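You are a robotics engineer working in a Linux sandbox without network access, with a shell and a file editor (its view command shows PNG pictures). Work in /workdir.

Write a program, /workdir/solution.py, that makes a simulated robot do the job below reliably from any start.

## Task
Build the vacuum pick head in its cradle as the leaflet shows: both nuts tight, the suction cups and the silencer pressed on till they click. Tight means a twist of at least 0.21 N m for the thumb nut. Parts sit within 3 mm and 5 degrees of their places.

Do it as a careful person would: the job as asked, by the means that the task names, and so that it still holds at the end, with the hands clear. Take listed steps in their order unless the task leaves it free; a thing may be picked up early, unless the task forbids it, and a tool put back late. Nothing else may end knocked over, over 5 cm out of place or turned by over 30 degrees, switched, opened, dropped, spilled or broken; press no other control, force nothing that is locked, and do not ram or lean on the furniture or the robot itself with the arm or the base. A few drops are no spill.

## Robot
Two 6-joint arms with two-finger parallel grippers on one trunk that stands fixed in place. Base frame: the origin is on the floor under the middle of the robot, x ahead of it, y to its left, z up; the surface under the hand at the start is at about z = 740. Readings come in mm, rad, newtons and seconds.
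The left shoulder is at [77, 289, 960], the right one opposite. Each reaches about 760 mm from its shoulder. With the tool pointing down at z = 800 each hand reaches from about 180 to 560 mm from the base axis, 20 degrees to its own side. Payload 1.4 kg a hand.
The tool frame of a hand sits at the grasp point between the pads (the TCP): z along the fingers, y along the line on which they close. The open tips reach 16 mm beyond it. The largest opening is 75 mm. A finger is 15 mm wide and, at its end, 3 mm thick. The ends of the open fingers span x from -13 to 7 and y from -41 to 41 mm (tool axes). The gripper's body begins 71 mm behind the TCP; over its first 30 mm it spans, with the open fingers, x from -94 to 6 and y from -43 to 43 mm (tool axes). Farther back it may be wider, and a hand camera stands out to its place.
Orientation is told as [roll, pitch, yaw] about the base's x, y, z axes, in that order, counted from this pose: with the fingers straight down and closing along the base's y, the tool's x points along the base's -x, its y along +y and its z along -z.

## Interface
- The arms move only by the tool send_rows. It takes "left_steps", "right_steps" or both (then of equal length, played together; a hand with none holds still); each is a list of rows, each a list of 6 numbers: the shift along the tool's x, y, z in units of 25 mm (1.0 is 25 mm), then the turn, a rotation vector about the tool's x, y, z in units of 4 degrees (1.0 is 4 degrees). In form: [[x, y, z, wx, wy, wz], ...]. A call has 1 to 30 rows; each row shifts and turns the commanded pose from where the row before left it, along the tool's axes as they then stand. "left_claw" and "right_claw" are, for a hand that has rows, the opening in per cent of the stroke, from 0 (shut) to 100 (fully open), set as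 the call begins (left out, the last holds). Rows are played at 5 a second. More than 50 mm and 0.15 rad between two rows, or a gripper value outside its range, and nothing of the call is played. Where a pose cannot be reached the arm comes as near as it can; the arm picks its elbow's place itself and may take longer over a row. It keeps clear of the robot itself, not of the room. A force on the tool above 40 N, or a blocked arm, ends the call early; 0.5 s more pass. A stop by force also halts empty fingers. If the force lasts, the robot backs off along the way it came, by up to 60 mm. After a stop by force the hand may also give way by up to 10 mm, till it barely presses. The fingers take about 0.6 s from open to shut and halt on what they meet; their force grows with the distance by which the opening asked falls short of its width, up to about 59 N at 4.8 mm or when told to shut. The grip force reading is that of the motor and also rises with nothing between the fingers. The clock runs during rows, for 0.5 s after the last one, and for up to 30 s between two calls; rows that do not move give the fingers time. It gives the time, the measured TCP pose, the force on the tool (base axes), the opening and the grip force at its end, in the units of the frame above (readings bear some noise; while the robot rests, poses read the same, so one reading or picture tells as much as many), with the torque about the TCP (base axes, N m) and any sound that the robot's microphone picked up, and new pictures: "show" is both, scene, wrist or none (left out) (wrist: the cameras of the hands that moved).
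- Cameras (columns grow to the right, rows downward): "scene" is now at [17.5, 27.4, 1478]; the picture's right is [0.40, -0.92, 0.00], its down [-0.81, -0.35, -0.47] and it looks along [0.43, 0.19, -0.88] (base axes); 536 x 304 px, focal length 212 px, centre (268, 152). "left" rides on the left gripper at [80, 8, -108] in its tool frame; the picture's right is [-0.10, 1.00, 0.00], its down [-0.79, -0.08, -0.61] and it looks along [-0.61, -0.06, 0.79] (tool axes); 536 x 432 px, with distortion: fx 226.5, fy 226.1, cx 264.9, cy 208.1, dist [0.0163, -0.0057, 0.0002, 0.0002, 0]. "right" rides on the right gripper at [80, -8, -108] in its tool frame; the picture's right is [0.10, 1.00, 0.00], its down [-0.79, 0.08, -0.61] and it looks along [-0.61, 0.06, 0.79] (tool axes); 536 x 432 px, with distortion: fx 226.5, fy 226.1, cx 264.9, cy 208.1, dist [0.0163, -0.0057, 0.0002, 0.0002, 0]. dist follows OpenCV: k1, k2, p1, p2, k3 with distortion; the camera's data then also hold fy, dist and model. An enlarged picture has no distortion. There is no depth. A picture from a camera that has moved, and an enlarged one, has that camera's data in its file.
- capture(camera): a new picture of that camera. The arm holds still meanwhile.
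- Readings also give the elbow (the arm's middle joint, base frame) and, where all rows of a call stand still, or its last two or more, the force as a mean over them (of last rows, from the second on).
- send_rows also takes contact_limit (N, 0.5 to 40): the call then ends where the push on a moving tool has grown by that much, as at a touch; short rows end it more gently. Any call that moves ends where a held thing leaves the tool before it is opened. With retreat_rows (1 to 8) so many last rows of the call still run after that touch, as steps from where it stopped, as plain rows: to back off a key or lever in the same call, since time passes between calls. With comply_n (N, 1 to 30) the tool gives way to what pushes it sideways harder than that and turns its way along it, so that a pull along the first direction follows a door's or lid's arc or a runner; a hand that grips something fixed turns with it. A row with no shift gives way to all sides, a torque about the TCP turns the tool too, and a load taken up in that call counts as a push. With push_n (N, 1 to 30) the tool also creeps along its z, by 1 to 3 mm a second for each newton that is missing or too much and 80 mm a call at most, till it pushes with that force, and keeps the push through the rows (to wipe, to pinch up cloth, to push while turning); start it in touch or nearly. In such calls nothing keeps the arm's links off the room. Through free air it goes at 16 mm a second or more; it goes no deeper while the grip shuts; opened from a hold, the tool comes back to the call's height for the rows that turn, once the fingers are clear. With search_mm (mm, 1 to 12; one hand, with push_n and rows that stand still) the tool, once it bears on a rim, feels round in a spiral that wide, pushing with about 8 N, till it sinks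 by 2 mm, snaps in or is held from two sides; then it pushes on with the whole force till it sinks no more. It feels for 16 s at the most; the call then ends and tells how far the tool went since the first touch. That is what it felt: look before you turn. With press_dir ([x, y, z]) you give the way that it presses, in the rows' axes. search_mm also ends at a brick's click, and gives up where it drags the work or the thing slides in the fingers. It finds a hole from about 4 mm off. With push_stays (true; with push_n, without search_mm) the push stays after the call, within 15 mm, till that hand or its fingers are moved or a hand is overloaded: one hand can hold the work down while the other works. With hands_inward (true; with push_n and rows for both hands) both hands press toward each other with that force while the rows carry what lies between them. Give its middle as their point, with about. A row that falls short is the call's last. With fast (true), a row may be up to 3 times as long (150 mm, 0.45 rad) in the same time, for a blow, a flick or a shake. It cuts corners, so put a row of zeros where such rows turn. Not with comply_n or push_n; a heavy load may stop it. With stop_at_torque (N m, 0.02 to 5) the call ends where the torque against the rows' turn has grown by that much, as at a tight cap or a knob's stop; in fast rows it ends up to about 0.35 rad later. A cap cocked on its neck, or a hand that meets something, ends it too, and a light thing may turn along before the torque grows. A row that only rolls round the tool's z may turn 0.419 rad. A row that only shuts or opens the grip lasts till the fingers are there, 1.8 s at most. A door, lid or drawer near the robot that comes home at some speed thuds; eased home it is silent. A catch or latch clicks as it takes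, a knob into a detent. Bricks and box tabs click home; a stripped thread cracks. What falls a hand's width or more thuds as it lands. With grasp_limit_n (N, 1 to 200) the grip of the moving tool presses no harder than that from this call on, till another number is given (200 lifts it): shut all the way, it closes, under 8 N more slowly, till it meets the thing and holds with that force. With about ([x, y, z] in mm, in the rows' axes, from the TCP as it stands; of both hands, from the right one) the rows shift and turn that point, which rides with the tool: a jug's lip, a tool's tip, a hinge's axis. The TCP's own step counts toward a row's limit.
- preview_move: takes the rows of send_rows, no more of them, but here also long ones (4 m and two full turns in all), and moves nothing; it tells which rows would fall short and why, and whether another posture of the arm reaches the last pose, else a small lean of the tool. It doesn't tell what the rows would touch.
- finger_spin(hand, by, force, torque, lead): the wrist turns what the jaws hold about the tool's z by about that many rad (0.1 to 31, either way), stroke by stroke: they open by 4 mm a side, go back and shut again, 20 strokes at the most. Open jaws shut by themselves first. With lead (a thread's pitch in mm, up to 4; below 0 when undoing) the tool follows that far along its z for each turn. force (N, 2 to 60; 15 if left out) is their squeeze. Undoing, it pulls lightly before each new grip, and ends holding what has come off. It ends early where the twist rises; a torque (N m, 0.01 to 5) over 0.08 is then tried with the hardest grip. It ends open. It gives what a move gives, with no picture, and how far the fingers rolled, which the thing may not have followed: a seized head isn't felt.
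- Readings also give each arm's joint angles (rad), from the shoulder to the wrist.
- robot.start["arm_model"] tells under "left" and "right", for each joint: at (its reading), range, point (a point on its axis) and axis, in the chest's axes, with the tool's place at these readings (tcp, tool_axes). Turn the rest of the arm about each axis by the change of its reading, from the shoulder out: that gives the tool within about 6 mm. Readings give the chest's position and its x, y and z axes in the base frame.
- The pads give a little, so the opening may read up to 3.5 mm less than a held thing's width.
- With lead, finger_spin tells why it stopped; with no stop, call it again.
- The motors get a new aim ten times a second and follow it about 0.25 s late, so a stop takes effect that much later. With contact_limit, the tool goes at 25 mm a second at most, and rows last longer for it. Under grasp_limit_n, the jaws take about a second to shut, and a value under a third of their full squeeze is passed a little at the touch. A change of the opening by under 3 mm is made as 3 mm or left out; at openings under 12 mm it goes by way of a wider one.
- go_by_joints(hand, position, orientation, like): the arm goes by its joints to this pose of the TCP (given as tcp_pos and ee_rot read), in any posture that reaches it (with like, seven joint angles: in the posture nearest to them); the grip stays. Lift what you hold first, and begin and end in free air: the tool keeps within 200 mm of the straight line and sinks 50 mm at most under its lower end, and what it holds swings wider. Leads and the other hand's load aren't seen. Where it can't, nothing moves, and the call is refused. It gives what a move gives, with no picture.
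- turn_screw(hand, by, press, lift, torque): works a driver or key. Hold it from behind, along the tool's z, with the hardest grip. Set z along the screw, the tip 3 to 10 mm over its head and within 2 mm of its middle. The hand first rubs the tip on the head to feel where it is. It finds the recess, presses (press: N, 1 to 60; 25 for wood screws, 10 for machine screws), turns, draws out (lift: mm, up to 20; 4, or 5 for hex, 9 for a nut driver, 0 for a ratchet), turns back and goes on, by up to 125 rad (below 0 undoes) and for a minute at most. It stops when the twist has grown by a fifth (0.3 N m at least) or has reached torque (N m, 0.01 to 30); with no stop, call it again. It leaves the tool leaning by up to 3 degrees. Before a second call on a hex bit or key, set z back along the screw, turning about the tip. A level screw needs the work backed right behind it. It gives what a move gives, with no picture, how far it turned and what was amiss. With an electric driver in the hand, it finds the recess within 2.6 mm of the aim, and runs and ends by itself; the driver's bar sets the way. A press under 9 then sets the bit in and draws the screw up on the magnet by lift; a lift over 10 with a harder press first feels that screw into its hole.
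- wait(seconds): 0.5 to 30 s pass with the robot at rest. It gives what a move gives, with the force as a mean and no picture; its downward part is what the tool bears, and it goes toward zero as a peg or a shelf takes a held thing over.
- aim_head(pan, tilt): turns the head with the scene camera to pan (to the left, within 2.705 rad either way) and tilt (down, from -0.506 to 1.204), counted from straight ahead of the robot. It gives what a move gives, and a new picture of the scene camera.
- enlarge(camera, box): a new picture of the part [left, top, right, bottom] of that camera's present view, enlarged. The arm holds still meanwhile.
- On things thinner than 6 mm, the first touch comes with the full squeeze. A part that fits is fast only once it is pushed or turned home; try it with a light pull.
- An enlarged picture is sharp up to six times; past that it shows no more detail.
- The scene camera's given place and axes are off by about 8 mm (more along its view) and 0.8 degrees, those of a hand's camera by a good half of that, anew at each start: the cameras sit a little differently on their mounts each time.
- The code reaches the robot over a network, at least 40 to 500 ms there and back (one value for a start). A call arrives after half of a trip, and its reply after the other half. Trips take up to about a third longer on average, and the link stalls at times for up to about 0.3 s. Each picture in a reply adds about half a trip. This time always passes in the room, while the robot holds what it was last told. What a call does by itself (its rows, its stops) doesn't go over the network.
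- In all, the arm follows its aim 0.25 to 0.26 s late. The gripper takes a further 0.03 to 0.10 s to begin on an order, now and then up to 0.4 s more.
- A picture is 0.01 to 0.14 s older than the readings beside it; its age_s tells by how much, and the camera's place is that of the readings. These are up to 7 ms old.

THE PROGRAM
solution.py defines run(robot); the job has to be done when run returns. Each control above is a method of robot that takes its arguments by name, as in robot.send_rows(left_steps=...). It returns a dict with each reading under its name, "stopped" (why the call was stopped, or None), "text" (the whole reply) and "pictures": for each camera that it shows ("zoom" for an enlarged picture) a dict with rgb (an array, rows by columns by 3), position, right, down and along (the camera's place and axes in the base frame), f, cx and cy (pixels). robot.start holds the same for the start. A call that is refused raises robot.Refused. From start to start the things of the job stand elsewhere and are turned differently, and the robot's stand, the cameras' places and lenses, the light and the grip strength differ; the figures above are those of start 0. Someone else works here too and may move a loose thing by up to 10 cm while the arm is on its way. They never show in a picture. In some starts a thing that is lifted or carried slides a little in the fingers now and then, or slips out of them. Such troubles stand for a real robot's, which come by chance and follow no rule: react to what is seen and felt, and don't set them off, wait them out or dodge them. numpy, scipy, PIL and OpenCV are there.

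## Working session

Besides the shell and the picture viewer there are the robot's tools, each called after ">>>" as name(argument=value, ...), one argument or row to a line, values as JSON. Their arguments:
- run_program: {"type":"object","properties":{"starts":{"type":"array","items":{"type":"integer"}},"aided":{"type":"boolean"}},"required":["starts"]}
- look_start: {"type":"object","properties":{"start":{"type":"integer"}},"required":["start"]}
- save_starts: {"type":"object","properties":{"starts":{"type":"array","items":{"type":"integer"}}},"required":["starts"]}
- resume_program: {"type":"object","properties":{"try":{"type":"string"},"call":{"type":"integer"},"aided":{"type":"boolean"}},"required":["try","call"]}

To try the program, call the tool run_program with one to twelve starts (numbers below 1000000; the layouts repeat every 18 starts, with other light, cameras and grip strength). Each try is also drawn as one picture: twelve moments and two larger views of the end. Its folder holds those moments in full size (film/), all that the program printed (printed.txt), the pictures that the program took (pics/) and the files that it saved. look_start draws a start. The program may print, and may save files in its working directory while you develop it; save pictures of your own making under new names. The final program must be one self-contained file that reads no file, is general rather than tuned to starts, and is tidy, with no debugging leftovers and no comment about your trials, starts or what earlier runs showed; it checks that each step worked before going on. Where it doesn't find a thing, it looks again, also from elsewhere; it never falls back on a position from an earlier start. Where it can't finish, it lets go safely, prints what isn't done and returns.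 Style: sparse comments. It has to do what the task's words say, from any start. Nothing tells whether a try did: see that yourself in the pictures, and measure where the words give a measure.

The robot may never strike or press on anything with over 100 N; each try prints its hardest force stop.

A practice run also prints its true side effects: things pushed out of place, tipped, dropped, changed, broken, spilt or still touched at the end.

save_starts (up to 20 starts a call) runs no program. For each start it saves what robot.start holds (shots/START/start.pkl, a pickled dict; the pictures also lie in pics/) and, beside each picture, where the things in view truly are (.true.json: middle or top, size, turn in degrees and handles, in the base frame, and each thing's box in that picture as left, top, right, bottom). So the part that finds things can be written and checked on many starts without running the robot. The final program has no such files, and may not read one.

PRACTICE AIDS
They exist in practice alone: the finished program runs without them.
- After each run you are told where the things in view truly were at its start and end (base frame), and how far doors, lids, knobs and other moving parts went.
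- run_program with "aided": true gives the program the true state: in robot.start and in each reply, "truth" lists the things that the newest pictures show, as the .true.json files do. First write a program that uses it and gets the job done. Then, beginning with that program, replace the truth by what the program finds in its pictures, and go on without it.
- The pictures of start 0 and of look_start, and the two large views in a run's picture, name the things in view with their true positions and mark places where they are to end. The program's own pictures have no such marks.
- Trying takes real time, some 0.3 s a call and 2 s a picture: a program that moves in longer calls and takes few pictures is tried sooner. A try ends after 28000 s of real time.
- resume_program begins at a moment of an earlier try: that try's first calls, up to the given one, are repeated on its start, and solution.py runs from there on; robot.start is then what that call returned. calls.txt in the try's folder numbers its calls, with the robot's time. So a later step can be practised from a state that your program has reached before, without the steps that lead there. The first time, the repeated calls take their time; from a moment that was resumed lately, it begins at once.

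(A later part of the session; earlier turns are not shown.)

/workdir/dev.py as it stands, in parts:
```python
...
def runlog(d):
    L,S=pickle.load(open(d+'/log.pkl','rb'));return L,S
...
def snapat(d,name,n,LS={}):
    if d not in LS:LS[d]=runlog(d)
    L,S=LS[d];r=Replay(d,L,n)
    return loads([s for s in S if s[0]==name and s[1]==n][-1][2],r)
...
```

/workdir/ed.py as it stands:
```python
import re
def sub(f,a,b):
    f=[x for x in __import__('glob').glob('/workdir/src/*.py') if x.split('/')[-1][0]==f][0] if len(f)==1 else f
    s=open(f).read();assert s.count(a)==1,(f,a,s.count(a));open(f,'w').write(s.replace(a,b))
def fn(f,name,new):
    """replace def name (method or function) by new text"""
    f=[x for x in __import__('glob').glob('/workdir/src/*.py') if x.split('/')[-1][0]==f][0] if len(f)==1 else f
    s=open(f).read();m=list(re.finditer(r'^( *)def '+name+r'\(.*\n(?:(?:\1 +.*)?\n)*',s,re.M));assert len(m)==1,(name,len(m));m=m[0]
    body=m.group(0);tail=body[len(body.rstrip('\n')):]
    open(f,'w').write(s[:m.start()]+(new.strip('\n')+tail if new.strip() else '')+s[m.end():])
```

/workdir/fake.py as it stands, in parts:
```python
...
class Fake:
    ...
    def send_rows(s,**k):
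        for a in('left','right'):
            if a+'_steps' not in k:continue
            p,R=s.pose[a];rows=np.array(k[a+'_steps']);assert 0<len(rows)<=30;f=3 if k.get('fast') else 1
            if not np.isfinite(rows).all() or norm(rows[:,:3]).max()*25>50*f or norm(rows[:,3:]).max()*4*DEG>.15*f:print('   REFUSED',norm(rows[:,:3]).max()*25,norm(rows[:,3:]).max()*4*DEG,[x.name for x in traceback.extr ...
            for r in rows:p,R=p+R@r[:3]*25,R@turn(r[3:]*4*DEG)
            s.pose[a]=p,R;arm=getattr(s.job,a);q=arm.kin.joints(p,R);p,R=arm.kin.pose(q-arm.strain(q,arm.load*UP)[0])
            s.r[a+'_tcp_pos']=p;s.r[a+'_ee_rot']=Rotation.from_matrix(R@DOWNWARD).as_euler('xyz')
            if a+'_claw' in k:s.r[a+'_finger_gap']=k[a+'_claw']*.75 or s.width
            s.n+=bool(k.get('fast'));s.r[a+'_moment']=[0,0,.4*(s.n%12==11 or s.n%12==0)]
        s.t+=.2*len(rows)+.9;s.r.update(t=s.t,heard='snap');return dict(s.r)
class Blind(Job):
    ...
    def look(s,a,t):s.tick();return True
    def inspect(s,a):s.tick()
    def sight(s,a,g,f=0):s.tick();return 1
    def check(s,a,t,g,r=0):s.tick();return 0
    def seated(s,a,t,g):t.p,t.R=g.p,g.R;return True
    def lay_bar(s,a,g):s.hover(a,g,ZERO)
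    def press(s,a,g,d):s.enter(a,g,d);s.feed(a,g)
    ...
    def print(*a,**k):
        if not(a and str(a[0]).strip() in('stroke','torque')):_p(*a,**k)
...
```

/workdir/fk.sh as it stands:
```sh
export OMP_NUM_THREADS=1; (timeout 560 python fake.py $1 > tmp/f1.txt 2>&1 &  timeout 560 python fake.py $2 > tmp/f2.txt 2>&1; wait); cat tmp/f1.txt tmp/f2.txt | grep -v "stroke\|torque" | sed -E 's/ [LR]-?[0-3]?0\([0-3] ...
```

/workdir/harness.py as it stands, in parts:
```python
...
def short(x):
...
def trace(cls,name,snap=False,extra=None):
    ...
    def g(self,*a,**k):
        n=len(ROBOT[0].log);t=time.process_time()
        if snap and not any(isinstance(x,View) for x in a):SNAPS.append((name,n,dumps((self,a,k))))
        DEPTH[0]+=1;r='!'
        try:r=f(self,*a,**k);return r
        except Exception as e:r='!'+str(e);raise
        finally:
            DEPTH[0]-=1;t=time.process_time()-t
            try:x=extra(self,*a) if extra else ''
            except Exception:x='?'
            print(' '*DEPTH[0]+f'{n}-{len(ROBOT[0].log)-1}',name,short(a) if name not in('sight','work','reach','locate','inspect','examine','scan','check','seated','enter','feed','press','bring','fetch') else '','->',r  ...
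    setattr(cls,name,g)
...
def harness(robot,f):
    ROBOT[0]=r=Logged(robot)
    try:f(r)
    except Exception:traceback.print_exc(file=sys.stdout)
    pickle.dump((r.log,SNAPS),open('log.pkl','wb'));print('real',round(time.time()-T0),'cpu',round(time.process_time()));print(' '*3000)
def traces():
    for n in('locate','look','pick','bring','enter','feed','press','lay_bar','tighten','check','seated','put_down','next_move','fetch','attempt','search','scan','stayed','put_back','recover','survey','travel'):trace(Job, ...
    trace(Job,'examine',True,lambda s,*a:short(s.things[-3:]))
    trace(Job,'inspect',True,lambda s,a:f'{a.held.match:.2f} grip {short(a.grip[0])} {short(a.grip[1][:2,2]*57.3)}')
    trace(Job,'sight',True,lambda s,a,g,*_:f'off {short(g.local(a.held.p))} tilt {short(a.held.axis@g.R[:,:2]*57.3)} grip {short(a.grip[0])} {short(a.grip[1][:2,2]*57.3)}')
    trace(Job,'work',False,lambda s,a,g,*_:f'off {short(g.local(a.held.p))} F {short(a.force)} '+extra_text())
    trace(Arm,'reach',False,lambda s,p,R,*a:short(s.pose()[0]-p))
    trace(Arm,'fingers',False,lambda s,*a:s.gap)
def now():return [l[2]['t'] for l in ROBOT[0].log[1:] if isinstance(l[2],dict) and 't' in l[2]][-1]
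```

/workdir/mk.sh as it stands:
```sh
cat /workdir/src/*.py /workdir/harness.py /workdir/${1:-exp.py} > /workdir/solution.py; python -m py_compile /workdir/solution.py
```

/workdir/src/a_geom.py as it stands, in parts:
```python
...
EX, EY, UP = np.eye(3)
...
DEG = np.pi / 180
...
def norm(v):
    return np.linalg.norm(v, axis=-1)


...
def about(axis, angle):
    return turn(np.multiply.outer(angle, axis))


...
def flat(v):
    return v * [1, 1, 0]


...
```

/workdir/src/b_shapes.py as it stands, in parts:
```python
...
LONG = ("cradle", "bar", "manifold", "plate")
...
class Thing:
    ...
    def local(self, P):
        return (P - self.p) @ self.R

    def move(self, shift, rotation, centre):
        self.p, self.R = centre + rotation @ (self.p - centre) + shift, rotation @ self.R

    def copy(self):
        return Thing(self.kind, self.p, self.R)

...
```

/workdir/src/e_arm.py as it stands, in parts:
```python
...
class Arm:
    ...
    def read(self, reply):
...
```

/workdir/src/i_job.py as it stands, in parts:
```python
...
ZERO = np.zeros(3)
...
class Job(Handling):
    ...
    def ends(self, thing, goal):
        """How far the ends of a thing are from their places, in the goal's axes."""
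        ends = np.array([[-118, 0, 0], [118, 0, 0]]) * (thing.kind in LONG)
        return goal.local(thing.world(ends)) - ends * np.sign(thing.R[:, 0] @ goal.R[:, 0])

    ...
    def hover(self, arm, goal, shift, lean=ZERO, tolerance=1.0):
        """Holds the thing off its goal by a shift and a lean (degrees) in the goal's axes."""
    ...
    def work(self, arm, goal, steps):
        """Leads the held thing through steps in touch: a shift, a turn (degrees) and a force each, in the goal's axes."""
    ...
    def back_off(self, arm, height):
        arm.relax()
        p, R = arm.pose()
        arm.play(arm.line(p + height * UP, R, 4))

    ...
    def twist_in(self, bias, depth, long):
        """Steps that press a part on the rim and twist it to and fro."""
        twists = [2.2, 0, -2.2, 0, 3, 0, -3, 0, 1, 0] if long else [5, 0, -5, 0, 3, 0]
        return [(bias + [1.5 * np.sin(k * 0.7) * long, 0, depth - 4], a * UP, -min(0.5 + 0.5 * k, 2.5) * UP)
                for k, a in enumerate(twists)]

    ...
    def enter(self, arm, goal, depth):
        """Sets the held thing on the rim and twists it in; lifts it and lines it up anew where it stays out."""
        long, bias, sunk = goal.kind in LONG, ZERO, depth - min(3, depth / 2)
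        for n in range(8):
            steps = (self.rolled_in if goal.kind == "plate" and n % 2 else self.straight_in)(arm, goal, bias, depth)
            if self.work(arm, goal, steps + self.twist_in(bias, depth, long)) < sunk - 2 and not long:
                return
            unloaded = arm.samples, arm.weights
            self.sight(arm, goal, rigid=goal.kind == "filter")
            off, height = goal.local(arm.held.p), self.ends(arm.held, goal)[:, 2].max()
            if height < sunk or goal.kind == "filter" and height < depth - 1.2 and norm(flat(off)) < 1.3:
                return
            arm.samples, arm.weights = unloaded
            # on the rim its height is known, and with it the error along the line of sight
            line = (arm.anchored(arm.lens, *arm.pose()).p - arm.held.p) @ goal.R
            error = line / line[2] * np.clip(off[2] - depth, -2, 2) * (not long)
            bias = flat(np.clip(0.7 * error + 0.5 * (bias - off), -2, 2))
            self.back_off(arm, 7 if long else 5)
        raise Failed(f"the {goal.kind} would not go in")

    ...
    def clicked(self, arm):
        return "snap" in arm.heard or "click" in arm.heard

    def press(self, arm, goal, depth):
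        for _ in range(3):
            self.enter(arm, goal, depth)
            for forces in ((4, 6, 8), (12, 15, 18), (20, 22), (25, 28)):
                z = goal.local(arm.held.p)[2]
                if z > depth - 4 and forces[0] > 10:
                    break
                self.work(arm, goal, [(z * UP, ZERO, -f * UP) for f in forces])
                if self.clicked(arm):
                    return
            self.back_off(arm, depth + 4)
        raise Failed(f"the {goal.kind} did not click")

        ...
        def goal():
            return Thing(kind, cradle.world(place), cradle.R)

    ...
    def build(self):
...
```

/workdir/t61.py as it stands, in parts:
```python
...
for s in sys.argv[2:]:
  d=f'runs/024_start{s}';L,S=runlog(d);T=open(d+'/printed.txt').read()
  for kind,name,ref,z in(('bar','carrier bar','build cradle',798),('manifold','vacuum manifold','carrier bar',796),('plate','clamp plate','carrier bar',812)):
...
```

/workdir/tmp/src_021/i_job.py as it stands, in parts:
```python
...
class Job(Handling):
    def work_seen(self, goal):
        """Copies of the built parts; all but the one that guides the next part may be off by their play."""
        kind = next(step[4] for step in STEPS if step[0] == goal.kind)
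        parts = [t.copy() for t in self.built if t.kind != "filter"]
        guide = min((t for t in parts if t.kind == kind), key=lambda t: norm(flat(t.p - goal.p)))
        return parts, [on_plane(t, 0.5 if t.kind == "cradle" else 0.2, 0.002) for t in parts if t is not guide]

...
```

```bash
cd /workdir && export OMP_NUM_THREADS=1; cat > e7.py <<'E'
from ed import *
sub('i','''            if self.work(arm, goal, steps + self.twist_in(bias, depth, long)) < sunk - 2 and not long:
                return
''','''            left = self.work(arm, goal, steps + self.twist_in(bias, depth, long))
            if self.clicked(arm) or left < sunk - 2 and goal.kind in ("stem", "cartridge", "nut"):
                return
''')
sub('i','''            if height < sunk or goal.kind''','''            if height < sunk and norm(flat(off)) < 3 or goal.kind''')
sub('i','if z > depth - 4 and forces[0] > 10:','if not -4 < z < depth - 4 and forces[0] > 10:')
E
python e7.py; cat > t64.py <<'E'
from dev import *
import re
for s in sys.argv[1:]:
  d=f'runs/024_start{s}';L,S=runlog(d);out=[]
  for nm,n,_ in S:
    if nm!='look':continue
    b,(arm,t),k=snapat(d,nm,n)
    if t.kind in LONG:continue
    p=t.middle;t0=time.process_time();r=b.look(arm,t);out.append(f'{t.kind[:3]}{"" if t.upright else "L"}{"" if r else "!!"} {t.match:.2f} {(t.middle-p).round().astype(int).tolist()}'.replace(', ',',')+(f' {time.process_time()-t0:.0f}s' if time.process_time()-t0>1.5 else ''))
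  print(s,' | '.join(out))
E
python t64.py 54 58 61 64 67 69 70; sed -i 's/def sight(s,a,g,f=0)/def register(s,g):pass\n    def sight(s,a,g,f=0,rigid=0)/; s/heard=.snap.)/heard="")/; s/    def lay_bar/    def clicked(s,a):return False\n    def lay_bar/; s/\[0,0,.4\*/[0,0,.6*/' fake.py; sh fk.sh "0 1 2 3 4 5 6 7 8" "9 10 11 12 13 14 15 16 17"
```

```text
54 fil 0.98 [0,0,1] | fil 0.98 [0,1,1] | fil 0.96 [0,0,1] | ste 0.97 [0,0,0] | car 0.94 [0,0,0] | car 0.90 [0,-3,1] | car 0.93 [-1,0,1] | nut 0.94 [0,0,1] | sil 0.99 [-1,0,0] | cup 0.99 [0,0,1]
58 fil 0.97 [1,0,1] | steL 0.98 [4,8,-1] | ste 0.71 [-1,-1,0] | ste 0.80 [0,0,1] | car 0.87 [0,0,1]
61 fil 0.99 [0,0,0] | steL 0.83 [1,0,1] | steL 0.95 [0,-4,0] | steL!! 0.71 [0,0,0] | steL 0.93 [-2,0,0] | steL 0.97 [-1,4,0] | steL 0.95 [0,-1,-1] | ste 0.96 [2,1,1] | ste 0.96 [-1,0,0] | carL 0.90 [-1,0,1] | carL 0.93 [-1,1,1] | carL 0.95 [0,0,0]
64 filL 0.82 [0,0,1] | fil 1.00 [2,1,2] | fil 0.97 [-1,-1,0] | steL 0.97 [-1,1,1] | steL 0.95 [0,0,0] | steL 0.76 [-1,0,0] | steL 0.94 [0,0,0] | steL 0.98 [-1,-6,1] | ste 0.98 [0,0,1] | ste 0.97 [0,0,0] | car 0.88 [-1,0,1] | car 0.90 [1,1,1] | car 0.88 [1,1,0] | nut 0.94 [0,0,1] | sil 1.00 [0,0,-1] | cup 0.93 [1,0,0]
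67 fil 0.98 [0,1,2] | fil 0.96 [-2,0,0] | fil 0.99 [0,0,0] | ste 0.96 [0,0,0] | carL 0.96 [-1,0,0] | carL 0.96 [3,0,2] | carL 0.78 [0,-1,-1] | car 0.90 [-3,3,1] | car 0.86 [-2,2,2] | nut 0.94 [0,1,1] | sil 0.98 [0,-1,1] | sil 0.96 [1,1,1] | sil 1.00 [0,-1,1]
69 fil 0.99 [1,1,3] | fil 0.97 [1,0,-1] | fil 0.99 [1,0,-1] | steL 0.98 [0,0,1] | steL 0.98 [0,-1,0] | steL 0.94 [2,0,0] | steL 0.94 [0,1,0] | ste 0.96 [0,1,1] | steL 0.98 [1,0,0] | steL 1.00 [-2,0,0] | steL 0.88 [0,1,0] | ste 0.80 [-1,-2,0] | ste 0.78 [0,0,1] | car 0.89 [0,0,0] | nut 0.92 [0,1,1] | nut 0.93 [-4,-1,2] | nut 0.89 [-1,1,1] | sil 0.78 [0,0,0]
70 fil 0.98 [0,0,1] | ste 0.96 [0,0,0] | car 0.92 [-1,-1,1] | nut!! 0.92 [0,0,0] | nut!! 1.00 [0,0,0] | nut!! 0.92 [0,0,0] | nut!! 0.91 [0,0,0] | nut 0.91 [0,-3,0] | sil 1.00 [0,0,0] | cup 0.98 [0,0,0]
0  | bar | man | fil | ste | car > | pla | nut sw13 sw13 | sil !!the silencer would not go in silencer[392.2,293.4,828.9]/1.6 | cup !!the cup would not go in cup[430.1,295.3,839.9]/1.7 !!the cup would not go in cup[468.0,297.3,838.9]/1.8 sim 1138 cpu 11
1  | bar | man | fil !!the filter would not go in filter[393.3,55.6,799.0]/1.6 > > !!the filter would not go in filter[503.1,85.9,798.8]/1.7 | ste R40(2) > > R44(3) > | car | pla | nut sw13 > sw9 | sil !!the silencer would not go in silencer[429.5,63.6,823.6]/2.0 | cup !!the cup would not go in cup[393.1,53.5,836.6]/1.9 > !!the cup would not go in cup[466.1,78.5,837.3]/1.9 > !!the cup would not go in cup[502.6,88.1,836.5]/2.0 sim 1609 cpu 31
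2  | bar | man | fil | ste | car > | pla | nut sw13 sw13 | sil > | cup !!the cup would not go in cup[409.2,181.9,839.9]/1.7 !!the cup would not go in cup[409.3,295.0,840.4]/1.7 !!the cup would not go in cup[409.4,332.9,840.4]/1.7 sim 1202 cpu 16
3  | bar | man | fil !!the filter would not go in filter[483.2,20.7,797.0]/2.1 > !!the filter would not go in filter[484.9,60.1,798.9]/1.7 > > | ste > L30(4) > R40(2) > > | car > | pla !!the plate would not go in plate[486.9,99.4,828.4]/1.5 | nut sw9 > sw13 | sil > !!the silencer would not go in silencer[484.6,99.3,825.2]/1.9 | cup !!the cup would not go in cup[484.3,24.0,836.0]/2.0 !!the cup would not go in cup[484.5,61.7,836.6]/1.9 !!the cup would not go in cup[485.1,136.7,837.6]/1.9 > sim 1804 cpu 38
4  | bar | man | fil > > | ste > > R-48(5) >[362,-84](3) | car | pla | nut sw8 sw13 | sil L-20(4) | cup !!the cup would not go in cup[417.6,110.2,839.0]/1.8 !!the cup would not go in cup[417.6,147.6,839.4]/1.7 L-20(4) sim 1284 cpu 23
5  | bar | man | fil > > !!the filter would not go in filter[549.4,210.7,798.5]/1.8 | ste L40(9) > R44(4) > R52(5) >[422,12](3) | car R131(5) >[354,-96]ly(2) L-52(6) >[410,-144](6) L-20(4) | pla !!the plate would not go in plate[474.2,199.0,829.2]/1.7 | nut sw13 > sw8 | sil > | cup !!the cup would not go in cup[399.6,185.8,840.2]/1.7 !!the cup would not go in cup[436.8,192.2,839.4]/1.7 R40(2) > !!the cup would not go in cup[511.4,205.2,837.4]/1.9 > !!the cup would not go in cup[548.8,211.9,836.3]/2.0 sim 1708 cpu 55
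6  | bar | man | fil > > > !!the filter would not go in filter[471.5,36.4,797.0]/2.1 | ste R40(2) > > new | car > | pla | nut sw13 sw9 | sil > | cup L-20(4) > !!the cup would not go in cup[471.6,77.3,837.2]/1.9 !!the cup would not go in cup[471.2,36.5,833.3]/2.4 sim 1474 cpu 30
7  | bar | man | fil | ste L75(5) >[374,-117]ly(1) L-48(3) >[266,24](3) | car R112(6) >[366,-108]ly(0) L-52(6) >[266,24](6) | pla | nut sw6 sw13 | sil L-20(4) | cup !!the cup would not go in cup[362.5,239.3,841.2]/1.6 sim 1099 cpu 68
8  | bar | man | fil !!the filter would not go in filter[409.8,96.0,797.2]/2.0 > | ste > L90(7)* >[314,57]ly(0) R-44(3)* >[518,24](3)* | car | pla | nut sw13 sw13 | sil | cup !!the cup would not go in cup[409.9,62.0,838.5]/1.8 !!the cup would not go in cup[409.7,99.4,839.1]/1.8 > > sim 1354 cpu 129
9  | bar | man | fil | ste | car L-20(4) | pla | nut sw13 sw13 | sil !!the silencer would not go in silencer[366.5,248.8,829.3]/1.6 | cup !!the cup would not go in cup[366.6,286.6,841.3]/1.6 sim 1042 cpu 10
10  | bar | man | fil !!the filter would not go in filter[349.0,122.2,797.9]/1.9 L-48(7)* >* | ste L112(2) >[266,0]ly(1) R-48(5) >[326,-48](3) | car > | pla | nut sw13 sw13 | sil | cup !!the cup would not go in cup[348.4,127.5,840.7]/1.6 L-20(4) L-20(4) > sim 1294 cpu 79
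11  | bar | man | fil > > > !!the filter would not go in filter[520.7,146.1,799.1]/1.6 > !!the filter would not go in filter[551.0,129.8,798.1]/2.0 | ste R52(4) >[422,0](3) R40(2) > R48(5) > | car | pla !!the plate would not go in plate[486.6,168.7,828.5]/1.8 | nut sw13 sw6 | sil > | cup > > > !!the cup would not go in cup[519.2,149.2,836.7]/1.9 > !!the cup would not go in cup[551.7,129.4,835.5]/2.0 sim 1677 cpu 45
12  | bar | man | fil | ste > | car R-44(4) > | pla | nut sw13 > sw13 | sil !!the silencer would not go in silencer[410.3,160.8,827.8]/1.7 | cup !!the cup would not go in cup[411.7,85.9,838.8]/1.8 !!the cup would not go in cup[411.1,123.3,839.3]/1.8 > sim 1280 cpu 21
13  | bar | man !!the manifold would not go in manifold[482.1,144.0,829.0]/1.4 | fil !!the filter would not go in filter[482.8,69.7,799.2]/1.6 > > > | ste > R44(3) > > > | car R120(4) >[362,-168]ly(1) R62(5) >[338,24](5) | pla | nut sw8 > sw13 | sil > | cup !!the cup would not go in cup[479.7,68.4,836.8]/1.9 !!the cup would not go in cup[479.8,105.9,837.3]/1.9 > > sim 1658 cpu 69
14  | bar | man | fil !!the filter would not go in filter[297.6,127.6,799.0]/1.7 !!the filter would not go in filter[266.0,148.3,798.7]/1.7 | ste | car | pla | nut new sw13 new sw13 | sil !!the silencer would not go in silencer[326.1,105.5,824.7]/1.9 | cup !!the cup would not go in cup[294.7,126.7,836.6]/1.9 !!the cup would not go in cup[263.3,147.7,836.4]/2.0 sim 1244 cpu 9
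15  | bar | man | fil !!the filter would not go in filter[318.9,135.9,798.1]/1.9 | ste R90(2) >[326,-285]ly(0) R-90(0) >[230,108]ly(0) R-44(5) > L-48(6) >[434,60](4) | car | pla | nut sw13 new sw13 | sil | cup !!the cup would not go in cup[320.5,134.1,835.9]/2.0 sim 1219 cpu 81
16  | bar | man | fil R-10(10) !!the filter would not go in filter[250.2,175.9,797.8]/2.0 !!the filter would not go in filter[254.1,140.2,799.3]/1.5 | ste | car > | pla | nut L-10(10) sw13 sw13 | sil | cup sim 1121 cpu 13
17  | bar | man | fil !!the filter would not go in filter[369.7,109.9,797.7]/2.0 !!the filter would not go in filter[370.0,73.3,799.1]/1.6 | ste R48(4) > R-90(1) >[398,-201]ly(0) L-48(4) >[242,180](3) | car | pla | nut sw13 sw13 | sil !!the silencer would not go in silencer[373.2,144.6,820.9]/2.4 | cup !!the cup would not go in cup[370.2,226.6,841.0]/1.6 !!the cup would not go in cup[371.2,108.4,835.7]/2.0 !!the cup would not go in cup[370.4,70.5,836.7]/1.9 sim 1424 cpu 56
```

```bash
cd /workdir && export OMP_NUM_THREADS=1; sed -i 's/    def lay_bar/    def enter(s,a,g,d):s.work(a,g,(s.rolled_in if g.kind=="plate" else s.straight_in)(a,g,ZERO,d))\n    def lay_bar/' fake.py; python - <<'E'
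s=open('harness.py').read()
s=s.replace("    trace(Job,'examine'","    trace(Job,'register',True,lambda s,g:short([s.work_seen[0].local(t.p)[:2] for t in s.work_seen[1:3]])+short([t.match for t in s.work_seen]))\n    trace(Job,'examine'").replace("'bring','fetch')","'bring','fetch','register')")
open('harness.py','w').write(s)
E
cat > exp.py <<'E'
class Abort(Exception):pass
def true(name):
    for l in ROBOT[0].log[:-5:-1]:
        for t in l[2].get('truth') or []:
            if t['name']==name:return t
class Dev(Job):
    fails=0;tried=0
    def recover(s,g):
        s.fails+=1
        if s.fails>7 or now()>2100:raise Abort()
        return Job.recover(s,g)
    def enter(s,arm,goal,depth):
        if goal.kind=='plate' and not s.tried:
            s.tried=1
            for n in range(10):
                if n%2==0:e=s.chance.normal(0,[1.1,1.1,.3])*(n>1)
                g=goal.copy();g.move(goal.R@flat(e),about(UP,e[2]*DEG),goal.p)
                steps=(s.rolled_in if n%2 else s.straight_in)(arm,g,ZERO,depth);o=goal.local(arm.held.p)
                s.work(arm,g,steps+[steps[-1][:2]+(-1.5*UP,)]);s.sight(arm,goal);h1=s.ends(arm.held,goal)[:,2];t1=true('clamp plate');t2=h2=None
                if h1.max()>23:
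                    s.work(arm,g,s.twist_in(ZERO,depth,True));s.sight(arm,goal);h2=s.ends(arm.held,goal)[:,2];t2=true('clamp plate')
                print('TRIAL','roll' if n%2 else 'flat',short(e),short(o[:2]),short(h1),t1 and t1['centre'][2]-812,short(h2),t2 and t2['centre'][2]-812,now())
                s.back_off(arm,18);s.hover(arm,goal,(depth+17)*UP,tolerance=1.6)
        return Job.enter(s,arm,goal,depth)
def run(robot):
    traces();harness(robot,lambda r:Dev(r).build())
E
python fake.py 3 11 | sed -E 's/ [LR]-?[0-3]?0\([0-3]\)//g; s/ >\[[-0-9,]*\]\([0-2]\)/ >/g'; sh mk.sh; python -c "import solution"; cp -r src tmp/src_025
```

```text
   stroke 0 0 0.0 30 8 [-0.0,0.0,0.0] [-0.4,-0.9,0.0] 816.7999999999997 
   stroke 1 0 0.0 30 8 [-0.0,0.0,0.0] [-0.4,-0.9,0.0] 826.8999999999997 
   stroke 2 0 0.0 30 8 [-0.0,0.0,0.0] [-0.4,-0.9,0.0] 836.9999999999998 
   stroke 3 0 0.0 30 8 [-0.0,0.0,-0.0] [-0.4,-0.9,0.0] 847.0999999999998 
   stroke 4 0 0.0 30 8 [-0.0,0.0,0.0] [-0.4,-0.9,0.0] 857.1999999999998 
   stroke 5 0 0.6 30 8 [-0.0,0.0,0.0] [-0.4,-0.9,0.0] 867.2999999999998 
   torque 0.02 0.02 0.6 30 [-0.4,-0.9,0.0] 
   stroke 0 0 0.0 30 12 [0.0,0.0,0.0] [-0.4,-0.3,0.7] 976.3999999999994 
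   stroke 1 0 0.0 30 12 [0.0,0.0,0.0] [-0.4,-0.3,0.7] 988.0999999999993 
   stroke 2 0 0.0 30 12 [0.0,-0.0,0.0] [-0.4,-0.3,0.7] 999.7999999999993 
   stroke 3 0 0.0 30 12 [0.0,-0.0,-0.0] [-0.4,-0.3,0.7] 1011.4999999999992 
   stroke 4 0 0.0 30 12 [0.0,-0.0,0.0] [-0.4,-0.3,0.7] 1023.1999999999991 
   stroke 5 0 0.6 30 12 [0.0,-0.0,0.0] [-0.4,-0.3,0.7] 1034.899999999999 
   torque 0.02 0.02 0.6 30 [-0.4,-0.3,0.7] 
3  | bar | man | fil > > > | ste > L30(4) > R40(2) > > | car > | pla | nut sw9 > sw13 | sil > | cup > sim 1294 cpu 38
   stroke 0 0 0.0 30 12 [0.0,-0.0,0.0] [0.2,-0.2,-1.0] 759.6999999999996 
   stroke 1 0 0.0 30 12 [0.0,-0.0,0.0] [0.2,-0.2,-1.0] 771.3999999999995 
   stroke 2 0 0.0 30 12 [-0.0,-0.0,0.0] [0.2,-0.2,-1.0] 783.0999999999995 
   stroke 3 0 0.0 30 12 [-0.0,-0.0,0.0] [0.2,-0.2,-1.0] 794.7999999999994 
   stroke 4 0 0.0 30 12 [-0.0,-0.0,-0.0] [0.2,-0.2,-1.0] 806.4999999999993 
   stroke 5 0 0.6 30 12 [-0.0,-0.0,-0.0] [0.2,-0.2,-1.0] 818.1999999999992 
   torque 0.02 0.02 0.6 30 [0.2,-0.2,-1.0] 
   stroke 0 0 0.0 30 5 [0.0,0.0,0.0] [0.2,-0.2,-1.0] 885.399999999999 
   stroke 1 0 0.0 30 5 [0.0,0.0,0.0] [0.2,-0.2,-1.0] 894.2999999999989 
   stroke 2 0 0.0 30 5 [0.0,0.0,0.0] [0.2,-0.2,-1.0] 903.1999999999989 
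   stroke 3 0 0.0 30 5 [0.0,0.0,0.0] [0.2,-0.2,-1.0] 912.0999999999989 
   stroke 4 0 0.0 30 5 [0.0,0.0,0.0] [0.2,-0.2,-1.0] 920.9999999999989 
   stroke 5 0 0.6 30 5 [0.0,0.0,0.0] [0.2,-0.2,-1.0] 929.8999999999988 
   torque 0.02 0.02 0.6 30 [0.2,-0.2,-1.0] 
11  | bar | man | fil > > > > | ste R52(4) >[422,0](3) R40(2) > R48(5) > | car | pla | nut sw13 sw6 | sil > | cup > > > > sim 1302 cpu 43
```

>>> run_program(
  starts=[73,74,75,78,80,81,83,84,86,89],
  aided=true,
)

```text
start 73: the program ran to its end; ended at 2199 s after 1309 calls; force stops 0; side effects: none; picture: runs/025_start73/film.png
truly, at the start (base frame, mm): build cradle middle [434.0, 72.0, 764.0], turned 15.0 degrees; carrier bar middle [450.0, 305.0, 782.0], turned 0.0 degrees; vacuum manifold middle [423.0, 385.0, 758.0], turned -178.0 degrees; clamp plate middle [450.0, 455.0, 759.0], turned 0.0 degrees; bronze filter middle [360.0, -199.0, 751.0], turned 73.0 degrees; cup stem middle [685.0, -152.0, 764.0], turned -174.0 degrees; bronze filter middle [322.0, -215.0, 751.0], turned 163.0 degrees; cup stem middle [604.0, -98.0, 770.0], turned -120.0 degrees; bronze filter middle [342.0, -282.0, 751.0], turned -73.0 degrees; cup stem middle [597.0, -59.0, 770.0], turned 46.0 degrees; bronze filter middle [390.0, -146.0, 751.0], turned 33.0 degrees; cup stem middle [313.0, -250.0, 770.0], turned -61.0 degrees; venturi cartridge middle [531.0, -270.0, 769.0], turned 125.0 degrees; suction cup middle [321.0, -77.0, 758.0], turned 147.0 degrees; suction cup middle [440.0, -149.0, 758.0], turned 117.0 degrees; suction cup middle [471.0, -64.0, 758.0], turned -1.0 degrees
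truly, at the end (base frame, mm): build cradle middle [434.0, 72.0, 764.0], turned 15.0 degrees; carrier bar middle [434.0, 72.0, 798.0], turned 15.0 degrees; vacuum manifold middle [433.0, 72.0, 796.0], turned -165.0 degrees; clamp plate middle [433.0, 72.0, 812.0], turned 15.0 degrees; cup stem middle [507.0, 92.0, 821.0], turned -109.0 degrees; cup stem middle [470.0, 82.0, 821.0], turned -67.0 degrees; cup stem middle [397.0, 63.0, 821.0], turned 66.0 degrees; venturi cartridge middle [433.0, 73.0, 810.0], turned 172.0 degrees; suction cup middle [360.0, 53.0, 849.0], turned 163.0 degrees; suction cup middle [470.0, 82.0, 849.0], turned 164.0 degrees; suction cup middle [397.0, 63.0, 849.0], turned 17.0 degrees; suction cup middle [507.0, 92.0, 849.0], turned -150.0 degrees; silencer middle [433.0, 73.0, 838.0], turned -93.0 degrees; thumb nut middle [320.0, 42.0, 824.0], turned -152.0 degrees; thumb nut middle [548.0, 102.0, 824.0], turned -162.0 degrees

start 74: the program ran to its end; ended at 1641 s after 1206 calls; force stops 0; side effects: none; picture: runs/025_start74/film.png
truly, at the start (base frame, mm): build cradle middle [420.0, 250.0, 764.0], turned -90.0 degrees; carrier bar middle [400.0, 455.0, 782.0], turned 0.0 degrees; vacuum manifold middle [400.0, 530.0, 758.0], turned 0.0 degrees; clamp plate middle [400.0, 605.0, 759.0], turned 0.0 degrees; bronze filter middle [306.0, -20.0, 751.0], turned 164.0 degrees; cup stem middle [505.0, 292.0, 770.0], turned -135.0 degrees; bronze filter middle [334.0, -82.0, 751.0], turned 85.0 degrees; cup stem middle [494.0, 200.0, 770.0], turned -90.0 degrees; bronze filter middle [400.0, -72.0, 751.0], turned 57.0 degrees; cup stem middle [482.0, -50.0, 770.0], turned 7.0 degrees; bronze filter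 middle [295.0, 67.0, 751.0], turned -105.0 degrees; cup stem middle [337.0, 127.0, 770.0], turned 53.0 degrees; venturi cartridge middle [575.0, -83.0, 763.0], turned -127.0 degrees; suction cup middle [467.0, 22.0, 758.0], turned -1.0 degrees; suction cup middle [385.0, -111.0, 758.0], turned 135.0 degrees; suction cup middle [282.0, -147.0, 758.0], turned 115.0 degrees
truly, at the end (base frame, mm): build cradle middle [420.0, 250.0, 764.0], turned -90.0 degrees; carrier bar middle [420.0, 250.0, 798.0], turned -90.0 degrees; vacuum manifold middle [419.0, 251.0, 796.0], turned -90.0 degrees; clamp plate middle [420.0, 250.0, 812.0], turned -90.0 degrees; cup stem middle [420.0, 326.0, 821.0], turned -147.0 degrees; cup stem middle [420.0, 288.0, 821.0], turned -80.0 degrees; cup stem middle [420.0, 174.0, 821.0], turned 123.0 degrees; cup stem middle [420.0, 212.0, 821.0], turned 101.0 degrees; venturi cartridge middle [420.0, 250.0, 810.0], turned -57.0 degrees; suction cup middle [420.0, 326.0, 849.0], turned 132.0 degrees; suction cup middle [420.0, 212.0, 849.0], turned -178.0 degrees; suction cup middle [420.0, 174.0, 849.0], turned 166.0 degrees; suction cup middle [420.0, 288.0, 849.0], turned 66.0 degrees; silencer middle [420.0, 250.0, 838.0], turned 89.0 degrees; thumb nut middle [421.0, 368.0, 824.0], turned -78.0 degrees; thumb nut middle [420.0, 132.0, 824.0], turned -131.0 degrees

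start 75: the program ran to its end; ended at 1710 s after 1225 calls; force stops 0; side effects: none; picture: runs/025_start75/film.png
truly, at the start (base frame, mm): build cradle middle [470.0, 100.0, 764.0], turned -90.0 degrees; carrier bar middle [402.0, 305.0, 782.0], turned -176.0 degrees; vacuum manifold middle [450.0, 380.0, 758.0], turned 0.0 degrees; clamp plate middle [450.0, 455.0, 759.0], turned 0.0 degrees; cup stem middle [653.0, -221.0, 764.0], turned -18.0 degrees; bronze filter middle [419.0, -237.0, 751.0], turned -58.0 degrees; cup stem middle [579.0, 98.0, 770.0], turned 62.0 degrees; bronze filter middle [344.0, -249.0, 751.0], turned -10.0 degrees; cup stem middle [548.0, -40.0, 770.0], turned 178.0 degrees; bronze filter middle [463.0, -144.0, 751.0], turned 7.0 degrees; cup stem middle [597.0, -250.0, 770.0], turned 170.0 degrees; venturi cartridge middle [600.0, -287.0, 769.0], turned 140.0 degrees; suction cup middle [339.0, -167.0, 758.0], turned -159.0 degrees; suction cup middle [369.0, -104.0, 758.0], turned -93.0 degrees; suction cup middle [330.0, -105.0, 758.0], turned -90.0 degrees; suction cup middle [322.0, -284.0, 758.0], turned 7.0 degrees
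truly, at the end (base frame, mm): build cradle middle [470.0, 100.0, 764.0], turned -90.0 degrees; carrier bar middle [470.0, 100.0, 798.0], turned 90.0 degrees; vacuum manifold middle [470.0, 100.0, 796.0], turned -90.0 degrees; clamp plate middle [469.0, 100.0, 812.0], turned -90.0 degrees; cup stem middle [470.0, 25.0, 821.0], turned 55.0 degrees; cup stem middle [470.0, 176.0, 821.0], turned -140.0 degrees; cup stem middle [470.0, 138.0, 821.0], turned -90.0 degrees; cup stem middle [470.0, 62.0, 821.0], turned -34.0 degrees; venturi cartridge middle [470.0, 100.0, 810.0], turned -131.0 degrees; suction cup middle [470.0, 62.0, 849.0], turned -131.0 degrees; suction cup middle [470.0, 176.0, 849.0], turned -52.0 degrees; suction cup middle [470.0, 138.0, 849.0], turned -53.0 degrees; suction cup middle [470.0, 25.0, 849.0], turned 5.0 degrees; silencer middle [470.0, 100.0, 838.0], turned -132.0 degrees; thumb nut middle [471.0, 218.0, 824.0], turned -169.0 degrees; thumb nut middle [470.0, -18.0, 824.0], turned -21.0 degrees

start 78: the program ran to its end; ended at 500 s after 457 calls; force stops 0; side effects: none; picture: runs/025_start78/film.png
truly, at the start (base frame, mm): build cradle middle [470.0, 100.0, 764.0], turned -90.0 degrees; carrier bar middle [450.0, 305.0, 782.0], turned 0.0 degrees; vacuum manifold middle [450.0, 380.0, 758.0], turned 0.0 degrees; clamp plate middle [450.0, 455.0, 759.0], turned 0.0 degrees; bronze filter middle [374.0, -182.0, 751.0], turned 126.0 degrees; cup stem middle [612.0, -190.0, 770.0], turned -16.0 degrees; bronze filter middle [385.0, -298.0, 751.0], turned -79.0 degrees; cup stem middle [629.0, -132.0, 764.0], turned 84.0 degrees; bronze filter middle [452.0, -192.0, 751.0], turned 165.0 degrees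; cup stem middle [526.0, -139.0, 770.0], turned -44.0 degrees; bronze filter middle [482.0, -193.0, 751.0], turned -149.0 degrees; cup stem middle [286.0, -107.0, 770.0], turned 76.0 degrees; venturi cartridge middle [611.0, -263.0, 769.0], turned -7.0 degrees; suction cup middle [378.0, -55.0, 758.0], turned 121.0 degrees; suction cup middle [466.0, -93.0, 758.0], turned 6.0 degrees; suction cup middle [325.0, -284.0, 758.0], turned 142.0 degrees
truly, at the end (base frame, mm): build cradle middle [470.0, 100.0, 764.0], turned -90.0 degrees; carrier bar middle [470.0, 100.0, 798.0], turned -90.0 degrees; vacuum manifold middle [450.0, 380.0, 758.0], turned 0.0 degrees; clamp plate middle [450.0, 455.0, 759.0], turned 0.0 degrees; cup stem middle [612.0, -190.0, 770.0], turned -16.0 degrees; cup stem middle [629.0, -132.0, 764.0], turned 84.0 degrees; bronze filter middle [452.0, -192.0, 751.0], turned 165.0 degrees; cup stem middle [526.0, -139.0, 770.0], turned -44.0 degrees; bronze filter middle [482.0, -193.0, 751.0], turned -149.0 degrees; cup stem middle [286.0, -107.0, 770.0], turned 76.0 degrees; venturi cartridge middle [611.0, -263.0, 769.0], turned -7.0 degrees; suction cup middle [378.0, -55.0, 758.0], turned 121.0 degrees; suction cup middle [466.0, -93.0, 758.0], turned 6.0 degrees; suction cup middle [325.0, -284.0, 758.0], turned 142.0 degrees; suction cup middle [448.0, -270.0, 758.0], turned 67.0 degrees; silencer middle [454.0, -130.0, 759.0], turned -96.0 degrees

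start 80: the program ran to its end; ended at 1551 s after 1102 calls; force stops 0; side effects: none; picture: runs/025_start80/film.png
truly, at the start (base frame, mm): build cradle middle [420.0, 150.0, 764.0], turned -90.0 degrees; carrier bar middle [400.0, 355.0, 782.0], turned 0.0 degrees; vacuum manifold middle [400.0, 430.0, 758.0], turned 0.0 degrees; clamp plate middle [400.0, 505.0, 759.0], turned 0.0 degrees; bronze filter middle [322.0, -73.0, 751.0], turned -30.0 degrees; cup stem middle [594.0, 129.0, 758.0], turned 125.0 degrees; bronze filter middle [431.0, -143.0, 751.0], turned 112.0 degrees; cup stem middle [493.0, -11.0, 770.0], turned -92.0 degrees; bronze filter middle [404.0, -240.0, 751.0], turned -107.0 degrees; cup stem middle [475.0, -149.0, 770.0], turned 117.0 degrees; bronze filter middle [282.0, -174.0, 751.0], turned 9.0 degrees; cup stem middle [481.0, -182.0, 770.0], turned -61.0 degrees; venturi cartridge middle [577.0, -182.0, 763.0], turned -4.0 degrees; suction cup middle [382.0, -94.0, 758.0], turned -162.0 degrees; suction cup middle [317.0, -202.0, 758.0], turned -3.0 degrees; suction cup middle [435.0, -58.0, 758.0], turned -88.0 degrees
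truly, at the end (base frame, mm): build cradle middle [420.0, 150.0, 764.0], turned -90.0 degrees; carrier bar middle [420.0, 151.0, 798.0], turned -90.0 degrees; vacuum manifold middle [419.0, 151.0, 796.0], turned -90.0 degrees; clamp plate middle [420.0, 150.0, 812.0], turned -90.0 degrees; cup stem middle [419.0, 227.0, 821.0], turned 169.0 degrees; cup stem middle [420.0, 75.0, 821.0], turned -101.0 degrees; cup stem middle [420.0, 113.0, 821.0], turned -176.0 degrees; cup stem middle [419.0, 189.0, 821.0], turned 12.0 degrees; venturi cartridge middle [419.0, 151.0, 810.0], turned 45.0 degrees; suction cup middle [420.0, 113.0, 849.0], turned -138.0 degrees; suction cup middle [419.0, 189.0, 849.0], turned -7.0 degrees; suction cup middle [420.0, 75.0, 849.0], turned -72.0 degrees; suction cup middle [419.0, 227.0, 849.0], turned 5.0 degrees; silencer middle [419.0, 151.0, 838.0], turned 93.0 degrees; thumb nut middle [419.0, 33.0, 824.0], turned 9.0 degrees; thumb nut middle [420.0, 269.0, 824.0], turned -116.0 degrees

start 81: the program ran to its end; ended at 1875 s after 1221 calls; force stops 0; side effects: none; picture: runs/025_start81/film.png
truly, at the start (base frame, mm): build cradle middle [370.0, 250.0, 764.0], turned -90.0 degrees; carrier bar middle [350.0, 455.0, 782.0], turned 0.0 degrees; vacuum manifold middle [350.0, 530.0, 758.0], turned 0.0 degrees; clamp plate middle [350.0, 605.0, 759.0], turned 0.0 degrees; bronze filter middle [255.0, 49.0, 751.0], turned 84.0 degrees; cup stem middle [501.0, -4.0, 770.0], turned -135.0 degrees; bronze filter middle [251.0, -114.0, 751.0], turned 116.0 degrees; cup stem middle [481.0, 220.0, 770.0], turned 173.0 degrees; bronze filter middle [332.0, -22.0, 751.0], turned -33.0 degrees; cup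 stem middle [438.0, 272.0, 770.0], turned -113.0 degrees; bronze filter middle [302.0, 61.0, 751.0], turned 116.0 degrees; cup stem middle [290.0, 129.0, 770.0], turned -128.0 degrees; venturi cartridge middle [429.0, -120.0, 769.0], turned -58.0 degrees; suction cup middle [417.0, -40.0, 758.0], turned 70.0 degrees; suction cup middle [262.0, 86.0, 758.0], turned -94.0 degrees; suction cup middle [240.0, -69.0, 758.0], turned -45.0 degrees
truly, at the end (base frame, mm): build cradle middle [370.0, 250.0, 764.0], turned -90.0 degrees; carrier bar middle [370.0, 251.0, 798.0], turned -90.0 degrees; vacuum manifold middle [370.0, 251.0, 796.0], turned -91.0 degrees; clamp plate middle [370.0, 251.0, 812.0], turned -90.0 degrees; cup stem middle [370.0, 327.0, 821.0], turned -96.0 degrees; cup stem middle [370.0, 289.0, 821.0], turned 169.0 degrees; cup stem middle [369.0, 213.0, 821.0], turned -125.0 degrees; cup stem middle [369.0, 175.0, 821.0], turned -89.0 degrees; venturi cartridge middle [370.0, 251.0, 810.0], turned -107.0 degrees; suction cup middle [370.0, 289.0, 849.0], turned 112.0 degrees; suction cup middle [369.0, 175.0, 849.0], turned -53.0 degrees; suction cup middle [370.0, 327.0, 849.0], turned 38.0 degrees; suction cup middle [369.0, 213.0, 849.0], turned 149.0 degrees; silencer middle [370.0, 251.0, 838.0], turned -100.0 degrees; thumb nut middle [369.0, 133.0, 824.0], turned -61.0 degrees; thumb nut middle [370.0, 369.0, 824.0], turned 56.0 degrees

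start 83: the program ran to its end; ended at 2092 s after 1560 calls; force stops 0; side effects: none; picture: runs/025_start83/film.png
truly, at the start (base frame, mm): build cradle middle [492.0, 169.0, 764.0], turned -30.0 degrees; carrier bar middle [500.0, 355.0, 782.0], turned 0.0 degrees; vacuum manifold middle [500.0, 430.0, 758.0], turned 0.0 degrees; clamp plate middle [500.0, 505.0, 759.0], turned 0.0 degrees; bronze filter middle [559.0, -240.0, 751.0], turned 10.0 degrees; cup stem middle [648.0, -97.0, 770.0], turned -95.0 degrees; bronze filter middle [400.0, -206.0, 751.0], turned 80.0 degrees; cup stem middle [705.0, -140.0, 764.0], turned -70.0 degrees; bronze filter middle [420.0, -247.0, 751.0], turned 156.0 degrees; cup stem middle [650.0, -6.0, 770.0], turned 68.0 degrees; bronze filter middle [563.0, -201.0, 751.0], turned -22.0 degrees; cup stem middle [504.0, -1.0, 770.0], turned -173.0 degrees; venturi cartridge middle [337.0, -34.0, 769.0], turned 152.0 degrees; suction cup middle [380.0, -159.0, 758.0], turned 156.0 degrees; suction cup middle [529.0, -104.0, 758.0], turned 28.0 degrees; suction cup middle [504.0, -214.0, 758.0], turned 88.0 degrees
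truly, at the end (base frame, mm): build cradle middle [492.0, 169.0, 764.0], turned -31.0 degrees; carrier bar middle [492.0, 169.0, 798.0], turned -31.0 degrees; vacuum manifold middle [492.0, 169.0, 796.0], turned -31.0 degrees; clamp plate middle [493.0, 168.0, 812.0], turned -31.0 degrees; cup stem middle [459.0, 188.0, 821.0], turned -42.0 degrees; cup stem middle [427.0, 208.0, 821.0], turned -20.0 degrees; suction cup middle [558.0, 130.0, 849.0], turned -173.0 degrees; suction cup middle [525.0, 149.0, 849.0], turned 79.0 degrees; suction cup middle [427.0, 208.0, 849.0], turned 128.0 degrees; suction cup middle [459.0, 188.0, 849.0], turned -60.0 degrees; silencer middle [492.0, 169.0, 838.0], turned -121.0 degrees; thumb nut middle [594.0, 109.0, 824.0], turned -62.0 degrees; thumb nut middle [391.0, 229.0, 824.0], turned 97.0 degrees

start 84: the program ran to its end; ended at 874 s after 494 calls; force stops 0; side effects: head venturi is still touched; picture: runs/025_start84/film.png
truly, at the start (base frame, mm): build cradle middle [420.0, 150.0, 764.0], turned -90.0 degrees; carrier bar middle [400.0, 355.0, 782.0], turned 0.0 degrees; vacuum manifold middle [521.0, 432.0, 758.0], turned -6.0 degrees; clamp plate middle [400.0, 505.0, 759.0], turned 0.0 degrees; bronze filter middle [314.0, -33.0, 751.0], turned 159.0 degrees; cup stem middle [597.0, -125.0, 764.0], turned 161.0 degrees; bronze filter middle [369.0, -92.0, 751.0], turned -118.0 degrees; cup stem middle [538.0, 6.0, 770.0], turned 139.0 degrees; bronze filter middle [319.0, -195.0, 751.0], turned 149.0 degrees; cup stem middle [532.0, 199.0, 770.0], turned 18.0 degrees; bronze filter middle [323.0, -81.0, 751.0], turned -168.0 degrees; cup stem middle [239.0, -17.0, 770.0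], turned 16.0 degrees; venturi cartridge middle [327.0, -289.0, 749.0], turned 0.0 degrees; suction cup middle [459.0, -103.0, 758.0], turned 22.0 degrees; suction cup middle [286.0, -74.0, 758.0], turned 112.0 degrees; suction cup middle [470.0, -48.0, 758.0], turned 101.0 degrees
truly, at the end (base frame, mm): build cradle middle [420.0, 150.0, 764.0], turned -90.0 degrees; carrier bar middle [420.0, 150.0, 798.0], turned -90.0 degrees; vacuum manifold middle [420.0, 151.0, 796.0], turned -90.0 degrees; clamp plate middle [400.0, 505.0, 759.0], turned 0.0 degrees; cup stem middle [419.0, 227.0, 821.0], turned -119.0 degrees; cup stem middle [420.0, 74.0, 821.0], turned 100.0 degrees; bronze filter middle [419.0, 227.0, 792.0], turned -139.0 degrees; cup stem middle [419.0, 113.0, 821.0], turned -2.0 degrees; cup stem middle [420.0, 189.0, 821.0], turned 56.0 degrees; venturi cartridge middle [254.0, -327.0, 749.0], turned -99.0 degrees; suction cup middle [459.0, -103.0, 758.0], turned 22.0 degrees; suction cup middle [286.0, -74.0, 758.0], turned 112.0 degrees; suction cup middle [470.0, -48.0, 758.0], turned 102.0 degrees; suction cup middle [396.0, -181.0, 758.0], turned -13.0 degrees; silencer middle [307.0, -131.0, 759.0], turned 90.0 degrees; thumb nut middle [458.0, -182.0, 754.0], turned 107.0 degrees

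start 86: the program ran to its end; ended at 412 s after 336 calls; force stops 0; side effects: none; picture: runs/025_start86/film.png
truly, at the start (base frame, mm): build cradle middle [320.0, 118.0, 764.0], turned -33.0 degrees; carrier bar middle [351.0, 350.0, 782.0], turned 8.0 degrees; vacuum manifold middle [300.0, 430.0, 758.0], turned 0.0 degrees; clamp plate middle [300.0, 505.0, 759.0], turned 0.0 degrees; bronze filter middle [245.0, -166.0, 751.0], turned 95.0 degrees; cup stem middle [380.0, -130.0, 770.0], turned -170.0 degrees; bronze filter middle [304.0, -103.0, 751.0], turned -122.0 degrees; cup stem middle [377.0, -53.0, 770.0], turned 131.0 degrees; bronze filter middle [200.0, -180.0, 751.0], turned -14.0 degrees; cup stem middle [496.0, -157.0, 764.0], turned -23.0 degrees; bronze filter middle [224.0, -27.0, 751.0], turned -135.0 degrees; cup stem middle [462.0, -178.0, 770.0], turned 44.0 degrees; venturi cartridge middle [385.0, -234.0, 769.0], turned -113.0 degrees; suction cup middle [295.0, -57.0, 758.0], turned -45.0 degrees; suction cup middle [260.0, -93.0, 758.0], turned 90.0 degrees; suction cup middle [289.0, -252.0, 758.0], turned -67.0 degrees
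truly, at the end (base frame, mm): build cradle middle [320.0, 118.0, 764.0], turned -33.0 degrees; carrier bar middle [320.0, 118.0, 798.0], turned -33.0 degrees; vacuum manifold middle [319.0, 118.0, 796.0], turned -33.0 degrees; clamp plate middle [300.0, 505.0, 759.0], turned 0.0 degrees; bronze filter middle [351.0, 98.0, 792.0], turned -177.0 degrees; cup stem middle [380.0, -130.0, 770.0], turned -170.0 degrees; bronze filter middle [287.0, 139.0, 792.0], turned -101.0 degrees; cup stem middle [377.0, -53.0, 770.0], turned 131.0 degrees; bronze filter middle [200.0, -180.0, 751.0], turned -14.0 degrees; cup stem middle [496.0, -157.0, 764.0], turned -23.0 degrees; bronze filter middle [255.0, 159.0, 792.0], turned -110.0 degrees; cup stem middle [462.0, -178.0, 770.0], turned 44.0 degrees; venturi cartridge middle [385.0, -234.0, 769.0], turned -113.0 degrees; suction cup middle [295.0, -57.0, 758.0], turned -45.0 degrees; suction cup middle [260.0, -93.0, 758.0], turned 90.0 degrees; suction cup middle [289.0, -252.0, 758.0], turned -67.0 degrees

start 89: the program ran to its end; ended at 1437 s after 1084 calls; force stops 0; side effects: none; picture: runs/025_start89/film.png
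truly, at the start (base frame, mm): build cradle middle [370.0, 150.0, 764.0], turned -90.0 degrees; carrier bar middle [350.0, 355.0, 782.0], turned 0.0 degrees; vacuum manifold middle [350.0, 430.0, 758.0], turned 0.0 degrees; clamp plate middle [350.0, 505.0, 759.0], turned 0.0 degrees; bronze filter middle [413.0, -94.0, 751.0], turned 152.0 degrees; cup stem middle [605.0, -141.0, 764.0], turned -121.0 degrees; bronze filter middle [262.0, -38.0, 751.0], turned -166.0 degrees; cup stem middle [507.0, 189.0, 770.0], turned -18.0 degrees; bronze filter middle [226.0, -207.0, 751.0], turned -76.0 degrees; cup stem middle [450.0, 41.0, 770.0], turned 21.0 degrees; bronze filter middle [417.0, -186.0, 751.0], turned 94.0 degrees; cup stem middle [316.0, -284.0, 746.0], turned 179.0 degrees; suction cup middle [352.0, -110.0, 758.0], turned -163.0 degrees; suction cup middle [248.0, -112.0, 758.0], turned 156.0 degrees; suction cup middle [263.0, -251.0, 758.0], turned -171.0 degrees; suction cup middle [299.0, -201.0, 758.0], turned -90.0 degrees
truly, at the end (base frame, mm): build cradle middle [370.0, 150.0, 764.0], turned -90.0 degrees; carrier bar middle [370.0, 151.0, 798.0], turned -90.0 degrees; vacuum manifold middle [369.0, 151.0, 796.0], turned -90.0 degrees; clamp plate middle [370.0, 151.0, 812.0], turned -90.0 degrees; cup stem middle [369.0, 189.0, 821.0], turned -66.0 degrees; cup stem middle [370.0, 113.0, 821.0], turned -33.0 degrees; cup stem middle [369.0, 75.0, 821.0], turned 11.0 degrees; cup stem middle [369.0, 227.0, 821.0], turned 11.0 degrees; venturi cartridge middle [369.0, 152.0, 810.0], turned -58.0 degrees; suction cup middle [369.0, 75.0, 849.0], turned -149.0 degrees; suction cup middle [369.0, 113.0, 849.0], turned -154.0 degrees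; suction cup middle [369.0, 227.0, 849.0], turned -66.0 degrees; suction cup middle [369.0, 189.0, 849.0], turned -97.0 degrees; silencer middle [369.0, 152.0, 838.0], turned 11.0 degrees; thumb nut middle [370.0, 33.0, 824.0], turned 121.0 degrees; thumb nut middle [370.0, 269.0, 824.0], turned 134.0 degrees
```

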